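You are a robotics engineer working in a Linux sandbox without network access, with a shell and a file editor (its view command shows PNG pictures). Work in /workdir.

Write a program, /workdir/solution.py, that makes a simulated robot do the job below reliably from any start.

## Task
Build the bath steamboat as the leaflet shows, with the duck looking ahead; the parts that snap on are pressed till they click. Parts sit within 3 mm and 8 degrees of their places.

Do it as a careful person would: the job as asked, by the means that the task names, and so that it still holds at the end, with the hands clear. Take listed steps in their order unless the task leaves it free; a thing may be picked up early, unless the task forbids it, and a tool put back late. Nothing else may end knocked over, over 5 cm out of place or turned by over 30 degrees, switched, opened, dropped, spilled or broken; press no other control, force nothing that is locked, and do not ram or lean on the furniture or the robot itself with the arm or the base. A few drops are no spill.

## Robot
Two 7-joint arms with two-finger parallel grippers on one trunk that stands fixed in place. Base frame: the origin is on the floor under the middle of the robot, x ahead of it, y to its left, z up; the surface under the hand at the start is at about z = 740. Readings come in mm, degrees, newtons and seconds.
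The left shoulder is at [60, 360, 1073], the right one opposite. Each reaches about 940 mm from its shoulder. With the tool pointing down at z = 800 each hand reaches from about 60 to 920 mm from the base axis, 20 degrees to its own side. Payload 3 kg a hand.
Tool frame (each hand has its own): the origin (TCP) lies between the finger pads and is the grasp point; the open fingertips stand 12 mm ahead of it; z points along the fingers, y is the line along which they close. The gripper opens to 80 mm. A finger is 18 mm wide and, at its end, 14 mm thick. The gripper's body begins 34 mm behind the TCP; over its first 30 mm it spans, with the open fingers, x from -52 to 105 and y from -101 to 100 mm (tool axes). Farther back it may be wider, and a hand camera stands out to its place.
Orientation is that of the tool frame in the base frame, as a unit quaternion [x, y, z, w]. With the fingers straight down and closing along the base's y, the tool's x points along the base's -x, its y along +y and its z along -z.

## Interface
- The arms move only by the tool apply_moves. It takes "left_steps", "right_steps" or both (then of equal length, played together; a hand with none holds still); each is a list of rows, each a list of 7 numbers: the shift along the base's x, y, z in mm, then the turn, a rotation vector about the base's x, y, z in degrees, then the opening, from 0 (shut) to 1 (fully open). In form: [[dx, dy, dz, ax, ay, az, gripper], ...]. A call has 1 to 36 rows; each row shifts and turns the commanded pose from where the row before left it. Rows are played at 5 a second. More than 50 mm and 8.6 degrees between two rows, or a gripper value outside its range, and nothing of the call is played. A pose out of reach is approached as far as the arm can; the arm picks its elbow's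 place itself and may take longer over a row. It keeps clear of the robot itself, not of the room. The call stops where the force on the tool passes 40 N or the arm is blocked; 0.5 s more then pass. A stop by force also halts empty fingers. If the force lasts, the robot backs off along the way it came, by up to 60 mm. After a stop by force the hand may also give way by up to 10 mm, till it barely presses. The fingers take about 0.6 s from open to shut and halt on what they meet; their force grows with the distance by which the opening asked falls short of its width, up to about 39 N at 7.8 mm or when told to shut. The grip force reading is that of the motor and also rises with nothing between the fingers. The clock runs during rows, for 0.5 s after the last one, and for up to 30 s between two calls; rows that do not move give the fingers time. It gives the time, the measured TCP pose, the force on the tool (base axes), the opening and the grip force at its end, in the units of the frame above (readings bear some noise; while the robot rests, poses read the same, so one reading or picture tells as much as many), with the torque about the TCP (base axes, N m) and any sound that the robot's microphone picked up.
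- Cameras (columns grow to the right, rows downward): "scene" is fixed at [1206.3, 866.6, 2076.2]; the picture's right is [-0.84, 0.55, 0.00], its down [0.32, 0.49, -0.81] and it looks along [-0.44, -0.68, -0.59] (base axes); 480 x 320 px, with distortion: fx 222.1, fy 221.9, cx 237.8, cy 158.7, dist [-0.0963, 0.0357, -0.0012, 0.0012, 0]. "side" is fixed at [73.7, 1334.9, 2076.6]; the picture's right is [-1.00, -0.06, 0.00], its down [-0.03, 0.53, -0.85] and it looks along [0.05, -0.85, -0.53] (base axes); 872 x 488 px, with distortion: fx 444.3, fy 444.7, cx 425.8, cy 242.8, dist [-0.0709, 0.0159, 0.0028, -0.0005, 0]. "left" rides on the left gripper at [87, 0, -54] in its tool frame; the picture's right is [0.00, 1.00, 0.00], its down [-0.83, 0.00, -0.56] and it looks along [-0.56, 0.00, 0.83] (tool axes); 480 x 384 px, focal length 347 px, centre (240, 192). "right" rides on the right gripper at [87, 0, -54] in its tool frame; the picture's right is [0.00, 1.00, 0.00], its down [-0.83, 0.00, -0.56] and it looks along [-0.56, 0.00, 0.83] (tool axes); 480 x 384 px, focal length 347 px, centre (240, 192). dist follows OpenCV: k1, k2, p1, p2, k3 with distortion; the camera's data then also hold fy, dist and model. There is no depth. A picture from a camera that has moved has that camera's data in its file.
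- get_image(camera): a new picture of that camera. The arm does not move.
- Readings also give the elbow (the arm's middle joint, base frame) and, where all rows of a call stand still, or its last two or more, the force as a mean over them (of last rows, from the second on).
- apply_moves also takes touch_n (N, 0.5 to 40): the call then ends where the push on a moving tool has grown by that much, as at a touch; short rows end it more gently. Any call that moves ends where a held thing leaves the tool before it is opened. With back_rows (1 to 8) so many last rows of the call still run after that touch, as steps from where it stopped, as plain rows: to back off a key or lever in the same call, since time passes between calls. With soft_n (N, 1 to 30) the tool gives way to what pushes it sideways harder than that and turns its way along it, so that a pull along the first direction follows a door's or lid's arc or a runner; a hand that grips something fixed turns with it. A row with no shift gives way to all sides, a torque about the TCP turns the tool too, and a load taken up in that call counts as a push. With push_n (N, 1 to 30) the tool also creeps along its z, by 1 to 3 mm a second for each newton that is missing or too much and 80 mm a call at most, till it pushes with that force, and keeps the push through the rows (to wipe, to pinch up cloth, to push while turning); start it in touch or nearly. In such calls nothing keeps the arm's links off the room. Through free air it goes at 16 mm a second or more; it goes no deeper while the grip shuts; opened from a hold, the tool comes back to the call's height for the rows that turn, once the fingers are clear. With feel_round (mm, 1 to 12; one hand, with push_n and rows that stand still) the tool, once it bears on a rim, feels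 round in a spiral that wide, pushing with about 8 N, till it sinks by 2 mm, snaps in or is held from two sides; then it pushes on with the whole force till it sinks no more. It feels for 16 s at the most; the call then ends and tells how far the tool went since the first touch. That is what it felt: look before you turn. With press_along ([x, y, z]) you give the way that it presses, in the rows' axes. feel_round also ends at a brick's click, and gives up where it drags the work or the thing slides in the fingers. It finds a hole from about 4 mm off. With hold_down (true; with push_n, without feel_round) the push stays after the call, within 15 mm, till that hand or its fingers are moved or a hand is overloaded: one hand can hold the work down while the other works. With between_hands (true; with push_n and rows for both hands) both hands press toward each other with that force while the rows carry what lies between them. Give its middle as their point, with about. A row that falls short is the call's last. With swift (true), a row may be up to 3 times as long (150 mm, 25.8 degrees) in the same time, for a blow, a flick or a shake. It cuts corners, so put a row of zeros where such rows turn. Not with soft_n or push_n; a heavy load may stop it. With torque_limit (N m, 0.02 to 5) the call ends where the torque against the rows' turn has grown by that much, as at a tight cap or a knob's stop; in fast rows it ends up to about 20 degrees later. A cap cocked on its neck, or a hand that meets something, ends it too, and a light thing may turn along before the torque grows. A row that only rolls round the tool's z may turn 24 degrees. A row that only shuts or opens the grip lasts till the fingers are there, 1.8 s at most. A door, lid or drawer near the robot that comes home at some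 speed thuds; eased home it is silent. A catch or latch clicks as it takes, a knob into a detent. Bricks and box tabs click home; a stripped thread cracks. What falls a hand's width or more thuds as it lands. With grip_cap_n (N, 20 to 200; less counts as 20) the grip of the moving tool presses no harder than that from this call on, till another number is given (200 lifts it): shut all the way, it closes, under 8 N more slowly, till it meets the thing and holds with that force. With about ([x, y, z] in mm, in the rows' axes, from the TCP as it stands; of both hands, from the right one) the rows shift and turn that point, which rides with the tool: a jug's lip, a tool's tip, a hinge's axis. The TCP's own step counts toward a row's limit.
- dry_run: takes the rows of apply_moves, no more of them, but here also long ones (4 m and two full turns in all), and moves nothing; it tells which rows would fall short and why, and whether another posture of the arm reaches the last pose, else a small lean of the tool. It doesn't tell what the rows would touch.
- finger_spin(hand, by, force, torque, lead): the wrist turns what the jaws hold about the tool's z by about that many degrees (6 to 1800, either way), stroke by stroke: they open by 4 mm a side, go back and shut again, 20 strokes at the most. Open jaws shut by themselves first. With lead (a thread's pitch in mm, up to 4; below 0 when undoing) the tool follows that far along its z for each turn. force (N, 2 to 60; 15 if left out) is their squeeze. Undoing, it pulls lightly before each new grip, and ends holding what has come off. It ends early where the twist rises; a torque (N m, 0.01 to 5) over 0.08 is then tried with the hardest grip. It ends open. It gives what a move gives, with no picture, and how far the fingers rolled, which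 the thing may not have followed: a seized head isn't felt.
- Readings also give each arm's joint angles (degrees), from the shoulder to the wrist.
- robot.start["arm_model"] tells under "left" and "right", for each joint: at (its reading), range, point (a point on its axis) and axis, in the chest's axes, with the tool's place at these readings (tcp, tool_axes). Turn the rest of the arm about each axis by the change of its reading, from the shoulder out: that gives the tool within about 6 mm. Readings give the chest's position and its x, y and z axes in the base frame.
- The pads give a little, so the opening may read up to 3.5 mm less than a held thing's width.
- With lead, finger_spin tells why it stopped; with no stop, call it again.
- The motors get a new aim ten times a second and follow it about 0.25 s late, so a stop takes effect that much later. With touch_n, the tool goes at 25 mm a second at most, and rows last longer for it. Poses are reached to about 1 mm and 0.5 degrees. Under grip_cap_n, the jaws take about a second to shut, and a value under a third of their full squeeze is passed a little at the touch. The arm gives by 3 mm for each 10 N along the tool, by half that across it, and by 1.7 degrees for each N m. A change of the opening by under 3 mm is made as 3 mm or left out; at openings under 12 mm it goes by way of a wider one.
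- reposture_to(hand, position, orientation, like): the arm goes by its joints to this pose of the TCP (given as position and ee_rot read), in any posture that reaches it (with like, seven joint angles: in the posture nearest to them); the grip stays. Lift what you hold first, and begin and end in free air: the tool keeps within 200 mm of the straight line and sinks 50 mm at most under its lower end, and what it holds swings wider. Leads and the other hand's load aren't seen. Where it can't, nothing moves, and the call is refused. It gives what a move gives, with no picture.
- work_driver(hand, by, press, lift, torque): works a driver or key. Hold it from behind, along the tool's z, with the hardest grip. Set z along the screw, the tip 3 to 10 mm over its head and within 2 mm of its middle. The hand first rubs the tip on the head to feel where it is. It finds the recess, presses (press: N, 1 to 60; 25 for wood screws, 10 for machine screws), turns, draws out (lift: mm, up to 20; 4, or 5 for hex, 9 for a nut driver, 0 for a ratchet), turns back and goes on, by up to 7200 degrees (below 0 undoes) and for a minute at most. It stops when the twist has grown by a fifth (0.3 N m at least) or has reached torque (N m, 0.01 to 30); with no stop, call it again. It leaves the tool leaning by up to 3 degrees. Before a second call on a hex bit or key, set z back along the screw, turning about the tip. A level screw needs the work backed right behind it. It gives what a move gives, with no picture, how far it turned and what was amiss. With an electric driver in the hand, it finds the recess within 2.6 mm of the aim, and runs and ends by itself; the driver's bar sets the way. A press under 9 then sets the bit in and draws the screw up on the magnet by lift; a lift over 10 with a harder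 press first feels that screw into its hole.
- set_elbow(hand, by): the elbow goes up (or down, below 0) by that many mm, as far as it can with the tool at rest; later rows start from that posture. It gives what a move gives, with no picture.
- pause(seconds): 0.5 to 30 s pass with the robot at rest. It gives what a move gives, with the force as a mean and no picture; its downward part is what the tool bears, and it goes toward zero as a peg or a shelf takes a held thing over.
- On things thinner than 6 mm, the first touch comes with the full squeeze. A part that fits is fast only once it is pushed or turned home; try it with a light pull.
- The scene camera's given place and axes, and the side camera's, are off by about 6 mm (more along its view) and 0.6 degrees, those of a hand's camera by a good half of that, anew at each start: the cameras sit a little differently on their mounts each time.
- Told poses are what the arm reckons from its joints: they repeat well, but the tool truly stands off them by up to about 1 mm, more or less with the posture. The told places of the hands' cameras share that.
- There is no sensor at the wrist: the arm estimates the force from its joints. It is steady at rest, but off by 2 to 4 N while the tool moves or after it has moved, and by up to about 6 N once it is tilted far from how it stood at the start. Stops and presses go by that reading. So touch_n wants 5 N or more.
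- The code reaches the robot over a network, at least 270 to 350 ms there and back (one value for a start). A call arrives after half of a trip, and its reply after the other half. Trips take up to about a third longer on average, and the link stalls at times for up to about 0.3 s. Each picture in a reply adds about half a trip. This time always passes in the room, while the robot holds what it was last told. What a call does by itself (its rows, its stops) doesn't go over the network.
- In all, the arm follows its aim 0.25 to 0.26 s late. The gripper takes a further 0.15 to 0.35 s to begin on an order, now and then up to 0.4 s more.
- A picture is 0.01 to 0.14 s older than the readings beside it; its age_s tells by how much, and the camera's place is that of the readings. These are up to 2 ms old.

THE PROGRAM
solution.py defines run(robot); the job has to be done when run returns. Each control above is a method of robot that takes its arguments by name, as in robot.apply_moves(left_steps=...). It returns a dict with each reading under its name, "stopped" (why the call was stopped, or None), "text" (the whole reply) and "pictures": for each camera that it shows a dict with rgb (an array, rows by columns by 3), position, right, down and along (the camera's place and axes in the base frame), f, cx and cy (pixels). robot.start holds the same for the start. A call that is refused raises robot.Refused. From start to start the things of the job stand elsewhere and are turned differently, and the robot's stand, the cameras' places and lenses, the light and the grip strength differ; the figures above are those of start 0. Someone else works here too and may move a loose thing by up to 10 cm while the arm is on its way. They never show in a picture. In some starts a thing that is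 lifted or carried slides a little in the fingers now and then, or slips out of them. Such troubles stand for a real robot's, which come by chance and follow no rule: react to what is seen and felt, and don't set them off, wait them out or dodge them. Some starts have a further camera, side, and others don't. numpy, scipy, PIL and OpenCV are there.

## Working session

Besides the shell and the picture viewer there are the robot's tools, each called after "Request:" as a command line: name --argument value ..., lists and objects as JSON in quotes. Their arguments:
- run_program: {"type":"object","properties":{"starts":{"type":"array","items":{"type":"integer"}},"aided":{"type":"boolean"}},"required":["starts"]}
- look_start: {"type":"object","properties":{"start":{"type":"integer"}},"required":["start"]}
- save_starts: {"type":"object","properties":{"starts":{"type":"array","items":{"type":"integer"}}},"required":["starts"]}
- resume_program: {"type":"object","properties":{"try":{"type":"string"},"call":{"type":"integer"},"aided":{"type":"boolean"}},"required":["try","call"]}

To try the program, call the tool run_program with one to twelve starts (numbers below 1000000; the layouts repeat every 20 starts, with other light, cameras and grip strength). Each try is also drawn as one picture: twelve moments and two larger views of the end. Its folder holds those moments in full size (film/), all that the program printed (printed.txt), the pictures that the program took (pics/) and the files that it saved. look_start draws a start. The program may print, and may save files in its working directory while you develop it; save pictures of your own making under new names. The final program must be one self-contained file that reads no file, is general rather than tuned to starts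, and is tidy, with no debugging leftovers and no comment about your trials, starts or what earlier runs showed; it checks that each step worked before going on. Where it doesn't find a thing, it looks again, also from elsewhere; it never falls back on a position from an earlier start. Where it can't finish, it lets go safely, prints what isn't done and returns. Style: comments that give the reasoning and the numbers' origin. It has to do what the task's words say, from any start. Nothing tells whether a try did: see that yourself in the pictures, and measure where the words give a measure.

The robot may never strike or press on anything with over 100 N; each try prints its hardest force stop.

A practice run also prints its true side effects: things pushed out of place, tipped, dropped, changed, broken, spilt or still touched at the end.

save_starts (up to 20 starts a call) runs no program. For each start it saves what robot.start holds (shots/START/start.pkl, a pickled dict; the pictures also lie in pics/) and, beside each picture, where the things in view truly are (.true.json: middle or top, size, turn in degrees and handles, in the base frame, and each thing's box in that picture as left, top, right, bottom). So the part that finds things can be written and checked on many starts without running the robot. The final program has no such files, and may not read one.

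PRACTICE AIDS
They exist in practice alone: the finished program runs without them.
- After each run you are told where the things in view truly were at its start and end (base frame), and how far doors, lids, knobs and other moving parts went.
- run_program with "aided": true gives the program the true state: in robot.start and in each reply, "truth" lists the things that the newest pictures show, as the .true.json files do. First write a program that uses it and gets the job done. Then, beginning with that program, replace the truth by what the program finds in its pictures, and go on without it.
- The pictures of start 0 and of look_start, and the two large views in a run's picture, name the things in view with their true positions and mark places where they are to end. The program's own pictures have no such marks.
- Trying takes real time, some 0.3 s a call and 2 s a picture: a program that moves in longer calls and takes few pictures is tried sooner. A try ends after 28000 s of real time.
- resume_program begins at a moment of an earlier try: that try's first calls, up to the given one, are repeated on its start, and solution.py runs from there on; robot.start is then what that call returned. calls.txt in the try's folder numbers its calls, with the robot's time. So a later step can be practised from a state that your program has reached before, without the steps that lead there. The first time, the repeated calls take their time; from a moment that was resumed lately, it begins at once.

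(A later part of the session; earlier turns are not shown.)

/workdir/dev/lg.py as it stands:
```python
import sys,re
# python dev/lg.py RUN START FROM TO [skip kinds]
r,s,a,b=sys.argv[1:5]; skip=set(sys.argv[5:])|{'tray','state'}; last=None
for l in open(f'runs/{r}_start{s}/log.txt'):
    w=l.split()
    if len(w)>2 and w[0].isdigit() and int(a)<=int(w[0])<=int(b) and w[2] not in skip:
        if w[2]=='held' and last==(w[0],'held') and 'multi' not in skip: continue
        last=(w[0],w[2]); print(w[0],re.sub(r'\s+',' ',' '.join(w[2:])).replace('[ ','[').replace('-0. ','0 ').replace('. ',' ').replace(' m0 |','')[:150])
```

View /workdir/runs/024_start7/film.png

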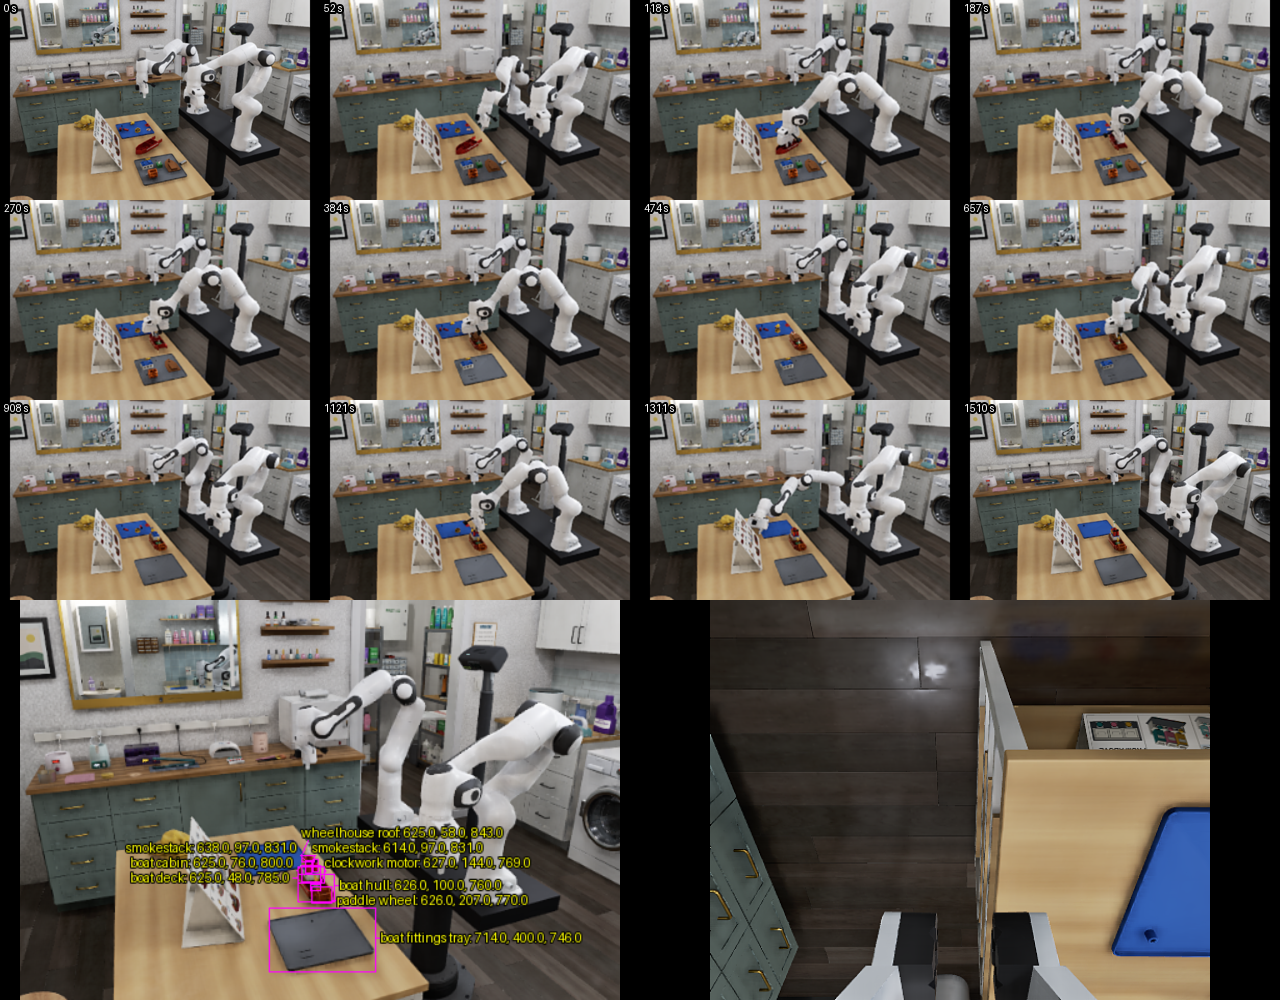

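```bash
cd /workdir && ls runs/024_start1 runs/024_start1/film | head -40; python dev/lg.py 024 1 590 730 boat host tray | cut -c1-190
```

```text
runs/024_start1:
calls.txt
crops.pkl
film
film.png
joints.pkl
log.txt
pics
printed.txt
solution.py
states.pkl
table.pkl

runs/024_start1/film:
00_0s.png
01_52s.png
02_131s.png
03_186s.png
04_270s.png
05_372s.png
06_568s.png
07_783s.png
08_1000s.png
09_1171s.png
10_1445s.png
11_1658s.png
591 approach [0.4 0.8 0.1 0.2 0.2 0.1]
592 close 6.0 6.0
596 held mast l [0.1 0 -0.3 0.2 -0.6 0.4] e [61] err [-0.7 -0.2 0.9] yaw 1 tilt 50/49
596 plan mast l home c0.0 w6 tilt50 tw0 at [660 -261 796.] real 1738s
598 held mast l [0.2 0 0 -0.1 -0.1 0 ] e [60] err [-0.9 -2 0.7] yaw 0 tilt 0/1
603 held mast l [0.3 0 0.1 -0.1 -0.1 0 ] e [56] err [-1.3 -1.6 1 ] yaw 1 tilt 0/1
608 peck mast 1.0 [0.2 -1.6 2.1]
608 press mast 1.0 [0.2 -1.6 2.1] True 0
611 seated mast l [-0.9 -1.1 5.4 -0.7 1.4 0.1] e [65] err [-2.8 -3.4 4.9] yaw 0 tilt 2/4
613 seated mast l [-0.4 -0.7 4.4 -1.2 2.1 -0.7] e [64 64] err [-2.4 -3 3.9] yaw -1 tilt 2/4
613 TROUBLE the mast does not sit right
616 plan mast l home c0.0 w6 tilt2 tw0 at [635 -9 847.] real 1785s
619 follow mast l [10.2 9.8 4.2 1.7 -2 0.5] e [55] m84 | err [7.8 6.7 8.1] yaw -0 tilt 1/4
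623 approach [1 -0.2 -0.2 0.1 -0.1 0.1]
624 close 2.0 6.0
625 held mast l [0.4 0.2 0.2 0.2 -0.6 0.7] e [49] err [9.7 8.1 8.4] yaw -1 tilt 1/2
627 held mast l [0.1 0 0.1 0.1 -0.1 -0.1] e [47] err [9.6 7.5 7.4] yaw -1 tilt 1/1
627 plan mast l home c0.0 w6 tilt1 tw0 at [647 2 891.] real 1812s
629 held mast l [0.1 0 0.1 0 0 -0.1] e [41] err [9.3 8.2 8 ] yaw -1 tilt 0/1
631 held mast l [0.1 0 0.1 0 -0.1 -0.1] e [48] err [8.8 8.7 8.3] yaw -0 tilt 0/1
636 peck mast 8.7 [0.4 -1.1 1.4]
641 press mast 8.7 [0.6 -0.3 3.4] False 0
643 held mast l [0 0.1 0.1 -0.1 -0.1 -0.1] e [44] err [9.3 8.2 7.6] yaw -0 tilt 0/1
647 peck mast 8.8 [-0.9 -0.1 0.3]
653 press mast 8.7 [0.4 0.2 2.1] False 0
655 held mast l [0 0 0.1 0 -0.1 -0.1] e [42] err [8.2 8.5 7.5] yaw -0 tilt 0/1
660 peck mast 8.5 [-0.4 -0.1 1.8]
665 press mast 8.4 [-0.3 -1.1 3.5] False 0
667 held mast l [0 0 0.1 0 -0.1 0 ] e [44] err [9.1 8.8 7.5] yaw -1 tilt 0/1
671 peck mast 8.5 [-0.1 0 0.5]
677 press mast 8.3 [0.6 -0.1 1.8] False 0
679 held mast l [0.1 0.1 0.1 -0.1 0 -0.1] e [43] err [9 8.3 7.6] yaw -0 tilt 0/2
683 peck mast 8.6 [0.7 -1.6 1.2]
688 press mast 8.4 [1.6 -1.6 2.1] False 0
690 held mast l [0 0.1 0 -0.1 -0.1 -0.1] e [44] err [8.9 9.1 7.3] yaw -1 tilt 0/1
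692 peck mast 8.6 [0.3 -1.1 1.5]
697 press mast 8.3 [1.5 -1.3 3.4] False 0
698 TROUBLE the mast does not go in
702 held mast l [0 0 0.1 0 -0.1 0 ] e [35] err [-12.5 -0.7 6.7] yaw -1 tilt 1/3
702 SLID [-10.5 0.2 1.9 -0.2 -11.3 0 ]
707 put mast [-0.1 -0.1 5.2 0.1 -0.2 0.2]
710 follow mast l [1.7 -4.5 -6.1 0.1 0.8 6.3] e [13] m7 | err [-61.8 18.3 29.8] yaw 86 tilt 0/95
712 found mast [704 322 753.2] [0.2 1 -0.1] 1
714 plan mast l hand c3.4 w13 tilt4 tw0 at [704 322 753.] real 2036s
716 follow mast l [-0.4 0.2 0.3 -2.5 1.3 0 ] e [63 70] m94 | err [-0.6 -1.6 0.6] yaw 0 tilt 96/95
722 approach [-0.5 -0.2 -0.4 0.2 0.2 0.4]
723 close 11.8 12.8
724 held mast l [0.5 0.1 0 0 0.1 0.2] e [60] err [-0.9 -0.8 0.4] yaw -1 tilt 95/95
726 held mast l [-0.1 0.1 0 0 0 0 ] e [59] err [-1.2 -0.9 0.6] yaw -1 tilt 95/95
726 plan mast l hand c3.2 w13 tilt3 tw0 at [703 322 794.] real 2058s
728 held mast l [-0.1 0 0.2 0 0.1 0 ] e [61] err [0.4 0.2 -0.2] yaw 1 tilt 34/33
```

```bash
cd /workdir && cat src/b_parts.py
```

```text
# ======================================================================================
# The kit. All sizes were measured on the parts. Each part has x toward the bow, z up as
# it sits on the boat, and its origin in the middle of its underside (the wheel: of its axle).
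# ======================================================================================

TABLE = 740.0                 # the table top's height, as the task gives it
TRAY_FLOOR = 4.0              # above the table
BOTH = (1, -1)


def dot(radius, T):
    """A hole or a window: a dark spot on a face."""
    return 'black', apply(T, rod(radius, -0.3, 0.05, sides=16))


def bow(stern, shoulder):
    """The outline that hull and deck share."""
    half = [(stern, -40), (shoulder, -40), (shoulder + 39.8, -26)]
    return half + [(shoulder + 64.6, 0)] + [(x, -y) for x, y in half[::-1]]


def hull_solids():
    outline = bow(-76, 54.4)
    solids = [('red', np.vstack([prism(inset(outline, 4), [0]), prism(outline, [6])])),
              *walls('red', outline, 3.1, (6, 34)),
              ('red', box((-14.9, -11.8), (-37, 37), (6, 34))),           # bulkhead
              ('red', prism(oblong(-44, 22.7, 19.6), (6, 12.8))),         # the motor's pocket
              ('red', prism(oblong(29, 28, 13), (6, 10.2)))]              # the ballast's pocket
    for side in BOTH:
        fork = (30 * side, 37 * side)
        solids += [('red', plate([(-119, 18), (-76, 14), (-76, 27), (-119, 27)], fork)),
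                   ('red', plate([(-119, 27), (-109.6, 27), (-109.6, 35), (-113, 40), (-119, 40)], fork)),
                   ('red', plate([(-76, 27), (-102.4, 27), (-102.4, 35), (-99, 40), (-91.5, 40), (-76, 34)], fork)),
                   ('white', box((-71.2, 52.5), (39.7 * side, 40.3 * side), (21.3, 27.7)))]
    return solids


def deck_solids():
    outline = bow(-67, 2.3)
    return [('brown', prism(outline, (5.9, 10))), ('brown', prism(inset(outline, 3.3), (0, 5.9))),
            ('brown', prism(oblong(-28, 31.5, 19.6), (10, 20.9))),
            ('brown', rod(6.9, 10, 20, at=(35, 0))), ('brown', lathe((4, 20), (4, 30), (3, 31), at=(35, 0)))]


def cabin_solids():
    solids = [*walls('white', oblong(0, 35, 23), 3, (0, 26.8)), ('blue', prism(oblong(0, 35, 23), (26.8, 30))),
              ('blue', prism(oblong(18, 10.6, 13.6), (30, 37)))]
    for side in BOTH:
        solids += [('blue', lathe((4.9, 30), (4.9, 40), (3.9, 41), at=(-21, 12 * side)))]
        solids += [dot(4.8, shift(x, 23 * side, 15) @ turn(X, -90 * side)) for x in (-20, 0, 20)]
    return solids


def motor_solids():
    return [('green', block(19, 16, 24, 0.7)), ('steel', rod(5.8, 24, 36)),
            ('steel', lathe((2.9, 36), (2.9, 45), (2, 46)))]


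def wheel_solids():
    solids = [('steel', rod(3, -41, 41, sides=12)), ('orange', rod(23, -20, 20))]       # axle, paddles
    for side in BOTH:
        solids += [('orange', rod(26, 20 * side, 23 * side, sides=32)),
                   ('orange', lathe((7, 23 * side), (7, 26.5 * side), (5, 29 * side)))]
    return solids


def ring_solids():
    around = np.arange(12) * np.pi / 6
    section = np.c_[13.1 + 5.4 * np.cos(around), np.zeros(12), 5 + 5.15 * np.sin(around)]
    return [('white' if k // 2 % 2 else 'orange', np.vstack([apply(turn(Z, 22.5 * j), section) for j in (k, k + 1)]))
            for k in range(16)]


def duck_solids():
    return [('yellow', rod(12, 0, 12)), ('yellow', egg((-1, 0, 15.4), (18, 13.6, 10.1), 8)),
            ('yellow', egg((7, 0, 29.8), 9.4, 7)), ('blue', rod(6.8, 36.2, 40.6, at=(6.2, 0), sides=14)),
            ('orange', egg((18, 0, 27.8), (5.7, 5.5, 2.1), 5)), dot(4.3, turn(X, 180))]


def winder_solids():
    wing = np.array([(0, 10.9), (7, 11.5), (16.3, 15.8), (17.1, 22.8), (14.7, 26.5), (11, 26.7), (0, 22.7)])
    return [('yellow', rod(6.9, 0, 10.9)), *[('yellow', plate(wing * [side, 1], (-2.5, 2.5))) for side in BOTH],
            dot(3.2, turn(X, 180))]


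def house_solids():
    solids = [('black', prism(oblong(0, 10.5, 13.5), (10, 17.7))),         # the shade inside
              *walls('yellow', oblong(0, 14, 17), 3, (0, 27.7))]
    for side in BOTH:
        solids += [('black', box((-8.8, 8.8), (16.7 * side, 17.2 * side), (13.6, 23.4))),
                   ('black', box((13.7 * side, 14.2 * side), (-12, 12), (13.6, 23.4)))]
    return solids


def roof_solids():
    return [('red', prism(oblong(0, 16.9, 20.9), (6.2, 10))), ('red', prism(oblong(0, 10.6, 13.6), (0, 6.2))),
            ('red', rod(7.9, 10, 23.7)), dot(3.3, shift(z=23.7))]


def stack_solids():
    return [('red', rod(8.6, 0, 34)), ('black', rod(9, 34, 43.8)), dot(5.3, turn(X, 180))]


def mast_solids():
    return [('white', rod(3, 0, 16, sides=14)), ('white', rod(6.4, 16, 29.3)), ('white', rod(3, 29.3, 69.5, sides=14)),
            ('green', plate([(-2, 49.5), (-2, 68), (-26, 59.2)], (-1, 1)))]


def rim_solids(colour):
    outline = [(x * 134.7 - x * 9 * (1 - np.cos(a)), y * 129.7 - y * 9 * (1 - np.sin(a)))
               for x, y in ((1, 1), (-1, 1), (-1, -1), (1, -1)) for a in np.radians([0, 45, 90])[::x * y]]
    return walls(colour, outline, 2.6, (3, 11.6))


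def ballast_solids():
    return [('steel', block(25, 10, 16, 1))]


class Part(Shape):
    """A part of the kit.

    seat: its place in the hull's frame. twins: the turns that leave it as it was. rests: the ways it
    can lie, first the `usual` ones and then those in which a fall may leave it."""

    def __init__(self, name, solids, seat, folds=1, flips=False, usual=(np.eye(4),), tumbles=True, vague=()):
        super().__init__(solids, vague=vague)
        self.name, self.seat, self.round, self.usual = name, seat, folds > 4, len(usual)
        about_middle = [shift(*self.middle * Z) @ turn(X, a) @ shift(*-self.middle * Z) for a in (0, 180)[:1 + flips]]
        self.twins = [turn(Z, 360 * k / folds) @ flip for flip in about_middle for k in range(folds)]
        self.rests = list(usual)
        for rest in [np.eye(4), turn(Y, 90), turn(Y, -90), turn(X, 90), turn(X, -90), turn(X, 180)] * tumbles:
            if all((rest @ twin)[2, :3] @ other[2, :3] < 0.8 for twin in self.twins for other in self.rests):
                self.rests.append(rest)

    def twin_near(self, T, other):
        """Of the poses that look like T, the one that is turned most like the other."""
        return max((T @ twin for twin in self.twins), key=lambda A: (A[:3, :3] * other[:3, :3]).sum())


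ROUND = 24                    # a round part is tried every 15 degrees

HULL = Part('hull', hull_solids(), np.eye(4), tumbles=False)
MOTOR = Part('motor', motor_solids(), shift(-44, 0, 6), folds=2)
BALLAST = Part('ballast', ballast_solids(), shift(29, 0, 6), folds=2, flips=True)
WHEEL = Part('wheel', wheel_solids(), shift(-106, 0, 30) @ turn(X, 90), folds=ROUND, flips=True,
             usual=[turn(X, 90)], tumbles=False, vague=[1])
DECK = Part('deck', deck_solids(), shift(52, 0, 29))
RING = Part('ring', ring_solids(), shift(87, 0, 39), folds=4, tumbles=False)
DUCK = Part('duck', duck_solids(), shift(87, 0, 50), usual=[np.eye(4), turn(X, 100), turn(X, -100)])
WINDER = Part('winder', winder_solids(), shift(-44, 0, 42), folds=2, usual=[np.eye(4), turn(X, 104)])
CABIN = Part('cabin', cabin_solids(), shift(24, 0, 39))
STACKS = [Part('stack', stack_solids(), shift(3, 12 * side, 69), folds=ROUND, usual=[np.eye(4), turn(X, 90)])
          for side in BOTH]
HOUSE = Part('wheelhouse', house_solids(), shift(42, 0, 69), folds=2, vague=[0])
ROOF = Part('roof', roof_solids(), shift(42, 0, 91), folds=2)
MAST = Part('mast', mast_solids(), shift(42, 0, 102), usual=[np.eye(4), turn(X, 95), turn(X, -95)])


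@functools.lru_cache(2)
class Boat(Part):
    """The hull with these parts on it, to be looked for and fitted as one."""
    samples = 1200

    def __init__(self, *parts):
        self.parts = HULL, *parts
        Part.__init__(self, 'boat', [(colour, apply(part.seat, solid)) for part in self.parts
                                     for colour, solid in zip(part.colours, part.solids)], np.eye(4), tumbles=False)

    def _sample_edges(self, *_):
        def seated(part, key):
            values = part.edge[key]
            return values if values.ndim == 1 else values @ part.seat[:3, :3].T + part.seat[:3, 3] * (key == 'point')
        self.edge = {key: np.concatenate([seated(part, key) for part in self.parts]) for key in HULL.edge}


# The trays' rims, each with the peg or socket that it has for a part to stand on.
TRAYS = dict(grey=Shape([*rim_solids('grey'), ('grey', rod(3, 4, 14, at=(-5, -85)))], spacing=4),
             blue=Shape([*rim_solids('blue'), ('blue', rod(7.5, 4, 18.5, at=(85, -85)))], spacing=4))

# The leaflet's steps. Each part goes onto a host, which it overlaps by `depth` mm once it is home.
Step = collections.namedtuple('Step', 'host depth snaps')
STEPS = {MOTOR: Step(HULL, 7, False), BALLAST: Step(HULL, 4.5, False), WHEEL: Step(HULL, 13, False),
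         DECK: Step(HULL, 5.5, True), RING: Step(DECK, 21, False), DUCK: Step(DECK, 10, True),
         WINDER: Step(MOTOR, 10, True), CABIN: Step(DECK, 11, True), **dict.fromkeys(STACKS, Step(CABIN, 11, True)),
         HOUSE: Step(CABIN, 7, True), ROOF: Step(HOUSE, 6, True), MAST: Step(ROOF, 13, False)}

# Where the pads can take each part: a point between them, the line they close along (None: any line across z),
# the width there, a cost for second choices, and how far the point is moved toward the hand.
Hold = collections.namedtuple('Hold', 'point across width cost lead', defaults=(0, 0))
HOLDS = {HULL: [Hold((-13.4, 0, 28), X, 3.1)],
         MOTOR: [Hold((0, 0, 20), Y, 32), Hold((0, 0, 20), X, 38, 0.5)],
         BALLAST: [Hold((0, 0, 8), Y, 20, lead=4), Hold((0, 0, 8), X, 50, 1, lead=4), Hold((0, 0, 8), Z, 16, 2, lead=4)],
         WHEEL: [Hold((0, 0, 0), Z, 46, lead=21)],
         DECK: [Hold((-12, 0, 18), Y, 39.2)],
         RING: [Hold((0, 0, 5), None, 36.6)],
         DUCK: [Hold((-1, 0, 15.4), Y, 27.2), Hold((-1, 0, 15.4), X, 36, 0.5), Hold((5, 0, 20.3), Z, 40.6, 1.5)],
         WINDER: [Hold((0, 0, 20), Y, 5), Hold((0, 0, 20), X, 34.2, 1), Hold((0, 0, 4), None, 13.8, 0.5)],
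         CABIN: [Hold((0, 0, 25), Y, 46), Hold((0, 0, 25), X, 70, 2)],
         **dict.fromkeys(STACKS, [Hold((0, 0, 10), None, 17.2, 0.2), Hold((0, 0, 33), None, 17.6),
                                  Hold((0, 0, 21.9), Z, 43.8, 1, lead=5)]),
         HOUSE: [Hold((0, 0, 24), Y, 34), Hold((0, 0, 24), X, 28)],
         ROOF: [Hold((0, 0, 8), X, 33.8), Hold((0, 0, 8), Y, 41.8), Hold((0, 0, 19), None, 15.8, 0.5)],
         MAST: [Hold((0, 0, 21), None, 12.8), Hold((0, 0, 44), Y, 6), Hold((0, 0, 39), None, 6, 1),
                Hold((0, 0, 5), None, 6, 1), Hold((0, 0, 34.8), Z, 69.5, 1.5, lead=-1)]}


# The gripper in the tool frame, as its cameras show it and within the bounds that the task gives.
def finger_solids(opening, fuller=0.0):
    def section(half_x, inner, outer, z, side):
        return box((-half_x - fuller, half_x + fuller), side * (opening / 2 + np.array([inner - fuller, outer + fuller])), [z])
    return [('black', np.vstack([section(*a, side), section(*b, side)])) for side in BOTH for a, b in (
        [(8.8, 0, 14.5, 12 + fuller), (8.8, 0, 15, -6)], [(9, 6, 15, -6), (10.5, 16, 26, -24)],
        [(11, 10, 26, -24), (11, 10, 26, -36)])]


PALM = Shape([('white', box((-20, 20), (-101, 101), (-34, -135))), ('black', box((-52, -20), (-18, 18), (-46, -81))),
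              ('black', plate([(74, -62), (90, -51), (107, -69), (90, -85), (74, -80)], (-15, 15))),      # camera
              ('black', plate([(20, -95), (78, -66), (84, -80), (20, -112)], (-7, 7))),                   # its stalk
              ('white', rod(46, -105, -220, sides=16))], spacing=50)
```

```bash
cd /workdir && cat dev/crops.py; python dev/crops.py runs/024_start1 "name=='mast' and 595<n<645" 5
```

```text
import pickle,sys,cv2
sys.path.insert(0,'dev'); from view import montage,save
C=pickle.load(open(sys.argv[1]+'/crops.pkl','rb'))[0]
cond=sys.argv[2] if len(sys.argv)>2 else 'True'
C=[c for c in C if eval(cond,dict(n=c[0],kind=c[1],name=c[2]))]
save('tmp/v.png',montage([cv2.imdecode(c[3],1) for c in C],int(sys.argv[3]) if len(sys.argv)>3 else 8,float(sys.argv[4]) if len(sys.argv)>4 else 1,[f'{c[0]} {c[1]} {c[2]}' for c in C])); print(len(C))
15
```

View /workdir/tmp/v.png

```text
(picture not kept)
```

```bash
cd /workdir && cat src/c_see.py
```

```text
# ======================================================================================
# Pictures, and fitting shapes to their edges
# ======================================================================================

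# The hand camera's nominal pose in the tool frame (columns: right, down, along).
CAMERA = pose((86.7, 0, -53.9), Rotation.from_matrix([[0, -0.827, -0.562], [1, 0, 0], [0, -0.562, 0.827]]).as_matrix())


# What each colour may look like once the picture is balanced on the table's wood:
# the ranges of hue (degrees), saturation, brightness (the wood's is 1) and lead over the grey around.
WOOD = np.array([1.19, 1.0, 0.73])
ANY = (-999, 999)
COLOURS = dict(red=((-18, 12), (0.25, 2), (0.1, 9)), orange=((9, 35), (0.5, 2), (0.1, 9)),
               brown=((14, 28), (0.33, 2), (0.1, 9)), yellow=((34, 68), (0.5, 2), (0.1, 9)),
               green=((85, 175), (0.18, 2), (0.1, 9)), blue=((195, 240), (0.3, 2), (0.1, 9)),
               white=(ANY, (-1, 0.19), (0.55, 9), (1.2, 999)), steel=(ANY, (-1, 0.19), (0.45, 9), (1.2, 999)),
               grey=(ANY, (-1, 0.24), (0.1, 9)), black=(ANY, ANY, (-1, 0.42)),
               wood=((24, 66), (0.23, 0.58), (0.5, 9)))
PALETTE = list(COLOURS)


def wood_colour(views):
    """The mean colour of the table top in these pictures, leaving out what is too bright to tell."""
    rgb = np.vstack([view.rgb[::4, ::4] for view in views])
    hue, saturation, value = cv2.split(cv2.cvtColor(rgb.astype('f'), cv2.COLOR_RGB2HSV))
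    return np.median(rgb[(abs(hue - 42) < 18) & (abs(saturation - 0.33) < 0.22) & (abs(value - 180) < 70)], axis=0)


class View:
    """One picture with the place of its camera."""

    def __init__(self, picture, arm, opening):
        self.rgb, self.arm = picture['rgb'], arm
        axes = np.array([picture['right'], picture['down'], picture['along']]).T
        self.told = pose(picture['position'], Rotation.from_matrix(axes).as_matrix())
        self.opening = round(float(opening))
        self.f, self.centre = picture['f'], np.array([picture['cx'], picture['cy']]) - 0.5
        self.size = np.array(self.rgb.shape[1::-1])
        # Colour counts for more than brightness, since shadows change the brightness alone.
        rgb = np.sqrt(self.rgb.astype('f') / 255 + 0.02)
        grey = rgb.mean(2, keepdims=True)
        self.tones = cv2.GaussianBlur(grey + 2.0 * (rgb - grey), (0, 0), 0.6)

    @property
    def camera(self):
        return self.arm.level @ self.told @ self.arm.mount

    @property
    def tool(self):
        return self.arm.level @ self.told @ inv(CAMERA)

    @property
    def screens(self):
        """What is always in the way of this view."""
        return [(fingers(self.opening), self.tool)]

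    @property
    @functools.lru_cache(8)
    def match(self):
        """For each colour: how well each pixel matches it, from 0 to 1."""
        rgb = (self.rgb * WOOD / WOOD[0] / self.arm.wood).astype('f')
        # In sunlight red and then green run into their ceiling; they are made up as if for wood.
        clipped = (self.rgb > 248) & (self.rgb[..., 2:] < 245)
        for k in (1, 0):
            rgb[..., k] = np.maximum(rgb[..., k], clipped[..., k] * rgb[..., k + 1] * WOOD[k] / WOOD[k + 1])
        hue, saturation, value = cv2.split(cv2.cvtColor(cv2.GaussianBlur(rgb, (0, 0), 0.6), cv2.COLOR_RGB2HSV))
        # Steel and white differ from the grey tray by being brighter than the grey around them.
        window = (int(70 * self.scale(self.on_level(self.centre, TABLE)[0])) | 1,) * 2
        grey = np.float32(saturation < 0.22)
        lead = value * (cv2.blur(grey, window) + 0.3) / (cv2.blur(value * grey, window) + 0.12)
        channels = (hue + 60) % 360 - 60 - 6 * clipped[..., 0], saturation + 0.07 * clipped[..., 1], value, lead
        return {name: np.prod([np.clip(np.minimum(x - low, high - x) / blur + 0.5, 0, 1, dtype='f')
                               for x, (low, high), blur in zip(channels, ranges, (4, 0.1, 0.3, 0.2))], axis=0)
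                for name, ranges in COLOURS.items()}

    def scale(self, point):
        """Pixels for each mm at this point."""
        return self.f / max(apply(inv(self.camera), point)[2], 1.0)

    def paint(self, things, size=None, origin=0, zoom=1.0):
        """Draws things (shape, pose), far solids first; a pixel gets 1 + its colour's number.

        This is done three times as fine, since a polygon's border pixels are all filled."""
        canvas = np.zeros(3 * np.array(size or self.rgb.shape[:2]), np.uint8)
        for shape, T in things:
            local = apply(inv(self.camera) @ T, shape.corners)
            pixels = (local[:, :2] / np.maximum(local[:, 2:], 5.0) * self.f + self.centre - origin) * zoom
            outlines = np.split(np.int32(16 * (3 * pixels + 1)), shape.splits)
            for k in np.argsort(-np.linalg.norm(apply(T, shape.centres) - self.camera[:3, 3], axis=1)):
                cv2.fillConvexPoly(canvas, cv2.convexHull(outlines[k]), 1 + PALETTE.index(shape.colours[k]), shift=4)
        return canvas[1::3, 1::3]

    def project(self, points):
        local = apply(inv(self.camera), points)
        return local[..., :2] / np.maximum(local[..., 2:], 1e-3) * self.f + self.centre

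    def shows(self, pixels, border=3):
        return ((pixels > border) & (pixels < self.size - 1 - border)).all(-1)

    def on_level(self, pixels, z):
        """Where the rays through these pixels meet the height z."""
        rays = np.c_[(np.reshape(pixels, (-1, 2)) - self.centre) / self.f, np.ones(np.size(pixels) // 2)]
        rays = rays @ self.camera[:3, :3].T
        return self.camera[:3, 3] + rays * ((z - self.camera[2, 3]) / np.minimum(rays[:, 2], -1e-3))[:, None]


def sample(image, pixels):
    flat = pixels.reshape(len(pixels), -1, 2).astype('f')
    values = cv2.remap(image, flat, None, cv2.INTER_LINEAR, borderMode=cv2.BORDER_REPLICATE)
    return values.reshape(pixels.shape[:-1] + image.shape[2:])


class Edges:
    """The edges that a shape shows in a view, and the steps of colour found across them."""

    def __init__(self, view, shape, T, reach, screens=()):
        edge, eye = shape.edge, apply(inv(T), view.camera[:3, 3])
        to_eye = unit(eye - edge['point'])
        front1, front2 = (edge['n1'] * to_eye).sum(1), (edge['n2'] * to_eye).sum(1)
        outline = (front1 > 0) != (front2 > 0)
        crease = edge['sharp'] & (np.minimum(front1, front2) > 0.15)
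        index = np.flatnonzero((outline | crease) & view.shows(view.project(apply(T, edge['point']))))
        stride = max(1, len(index) // shape.samples)
        index = index[::stride]
        index = index[~shape.hides(eye, edge['point'][index])]
        for other, place in screens:
            to_other = inv(place) @ T
            index = index[~other.hides(apply(to_other, eye), apply(to_other, edge['point'][index]))]
        self.view, self.index, self.local, self.outline = view, index, edge['point'][index], outline[index]
        self.pixel = view.project(apply(T, self.local))
        along = view.project(apply(T, self.local + 0.1 * edge['along'][index])) - self.pixel
        self.length = np.linalg.norm(along, axis=1) * 10 * edge['length'][index] * stride       # px of edge
        along = unit(along)
        outward = view.project(apply(T, self.local + 0.1 * (edge['n1'] + edge['n2'])[index])) - self.pixel
        self.normal = along[:, ::-1] * [1, -1]
        self.normal *= np.where((self.normal * outward).sum(1) < 0, -1, 1)[:, None]
        self.offset, self.strength = np.zeros((2, len(index), 1))
        if len(index):
            self._find_steps(along, int(np.ceil(reach)))

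    def _find_steps(self, along, reach):
        """Keeps the three strongest steps on each normal, to a fraction of a pixel."""
        across = np.arange(-reach - 2, reach + 3)
        grid = (self.pixel[:, None, None] + across[:, None, None] * self.normal[:, None, None]
                + np.array([-1.5, 0, 1.5])[:, None] * along[:, None, None])
        profile = sample(self.view.tones, grid).mean(2)
        slope = np.linalg.norm(profile[:, 2:] - profile[:, :-2], axis=2)
        before, here, after = slope[:, :-2], slope[:, 1:-1], slope[:, 2:]
        peak = np.where((here >= before) & (here > after), here, 0)
        fine = across[2:-2] + 0.5 * (before - after) / np.minimum(before - 2 * here + after, -1e-6)
        best = np.argsort(-peak, axis=1)[:, :3]
        peak = np.take_along_axis(peak, best, 1)
        self.offset = np.where(peak > 0, np.take_along_axis(fine, best, 1), 0)
        # Grain makes steps of about 0.02, a real edge 0.1 and more.
        self.strength = peak ** 2 / (peak ** 2 + 0.07 ** 2) * np.sqrt(peak / (peak[:, :1] + 1e-6))

    def misses(self, T, spread):
        """For the pose T: how far each edge is from the step it likely belongs to (px), and how surely."""
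        moved = ((self.view.project(apply(T, self.local)) - self.pixel) * self.normal).sum(1)
        miss = self.offset - moved[:, None]
        odds = self.strength * np.exp(-0.5 * (miss / spread) ** 2)
        total = odds.sum(1) + 1e-9
        return (odds * miss).sum(1) / total, total / (total + 0.3)

    def slopes(self, T):
        """Pixels along the normals for each mm that the points move, and the points themselves."""
        world = apply(T, self.local)
        local = apply(inv(self.view.camera), world)
        depth = local[:, 2:]
        rate = np.c_[self.normal, -(self.normal * local[:, :2]).sum(1) / depth[:, 0]] * self.view.f / depth
        return rate @ self.view.camera[:3, :3].T, world


def step_slopes(rate, points, origin):
    """Pixels for each of the six parts of a step about origin (see nudge)."""
    return np.c_[rate, np.radians(np.cross(points - origin, rate))]


@functools.lru_cache(None)
def fingers(opening):
    return Shape(finger_solids(opening, fuller=1), spacing=100)


def fit(shape, T, views, prior, reaches, others=(), arm=None):
    """Moves the shape till its edges lie on those in the pictures.

    prior(T) gives what is known besides, as (slopes, misses) in units of its own doubt. `reaches` are the
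    distances (mm) that are searched, one after the other; `others` are things (shape, pose) that may hide it.
    The arm's reckoning is off by up to 1 mm with its posture, so each view but the first may be shifted a bit.
    With an arm, the place of that arm's camera on its mount is fitted as well.
    Gives the pose and, for each view, the share of the edges that were found in it."""
    slips = np.zeros((len(views), 3))
    doubt = np.r_[3, 3, 6, 0.4, 0.4, 0.4, [0.01] * 3, [0.3 if arm else 0.6] * (slips.size - 3)]     # mount, views
    for reach in reaches:
        edges = []
        for view, slip in zip(views, slips):
            pixels = max(reach * view.scale(apply(T, shape.middle)), 2.0)
            edges.append((Edges(view, shape, shift(*slip) @ T, pixels, [*view.screens, *others]), 0.4 * pixels))
        for _ in range(4):
            slopes, misses = prior(T)
            off = np.r_[difference(arm.mount, np.eye(4)) if arm else np.zeros(6), slips.ravel()]
            rows = [np.c_[slopes, np.zeros((len(misses), len(doubt))), misses],
                    np.c_[np.zeros((len(doubt), 6)), np.diag(1 / doubt), -off / doubt]]
            for k, (edge, spread) in enumerate(edges):
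                miss, sure = edge.misses(shift(*slips[k]) @ T, spread)
                rate, points = edge.slopes(T)
                camera = edge.view.camera
                mount = -step_slopes(rate, points, camera[:3, 3]) @ np.kron(np.eye(2), camera[:3, :3]) * bool(arm)
                # Neighbours err alike: 12 px of edge count as one measurement.
                weight = np.sqrt(sure * edge.length / 12) / (0.2 + 0.5 * spread)
                rows.append(np.c_[step_slopes(rate, points, T[:3, 3]), mount, np.kron(np.eye(len(views))[k], rate), miss]
                            * weight[:, None])
            rows = np.vstack(rows)
            step = np.linalg.solve(rows[:, :-1].T @ rows[:, :-1], rows[:, :-1].T @ rows[:, -1])
            T, slips = nudge(T, step[:6]), slips + step[12:].reshape(-1, 3)
            if arm:
                arm.mount = arm.mount @ nudge(np.eye(4), step[6:12])
    return T, np.array([edge.length @ edge.misses(shift(*slip) @ T, 1.0)[1] / max(edge.length.sum(), 10)
                        for (edge, _), slip in zip(edges, slips)])


def near(T0, doubt, frame=None):
    """A prior for fit(): the pose is T0, give or take `doubt` (mm and degrees, along the frame's axes)."""
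    slopes = np.kron(np.eye(2), (T0 if frame is None else frame)[:3, :3].T) / np.array(doubt, float)[:, None]
    return lambda T: (slopes, slopes @ difference(T0, T))
```

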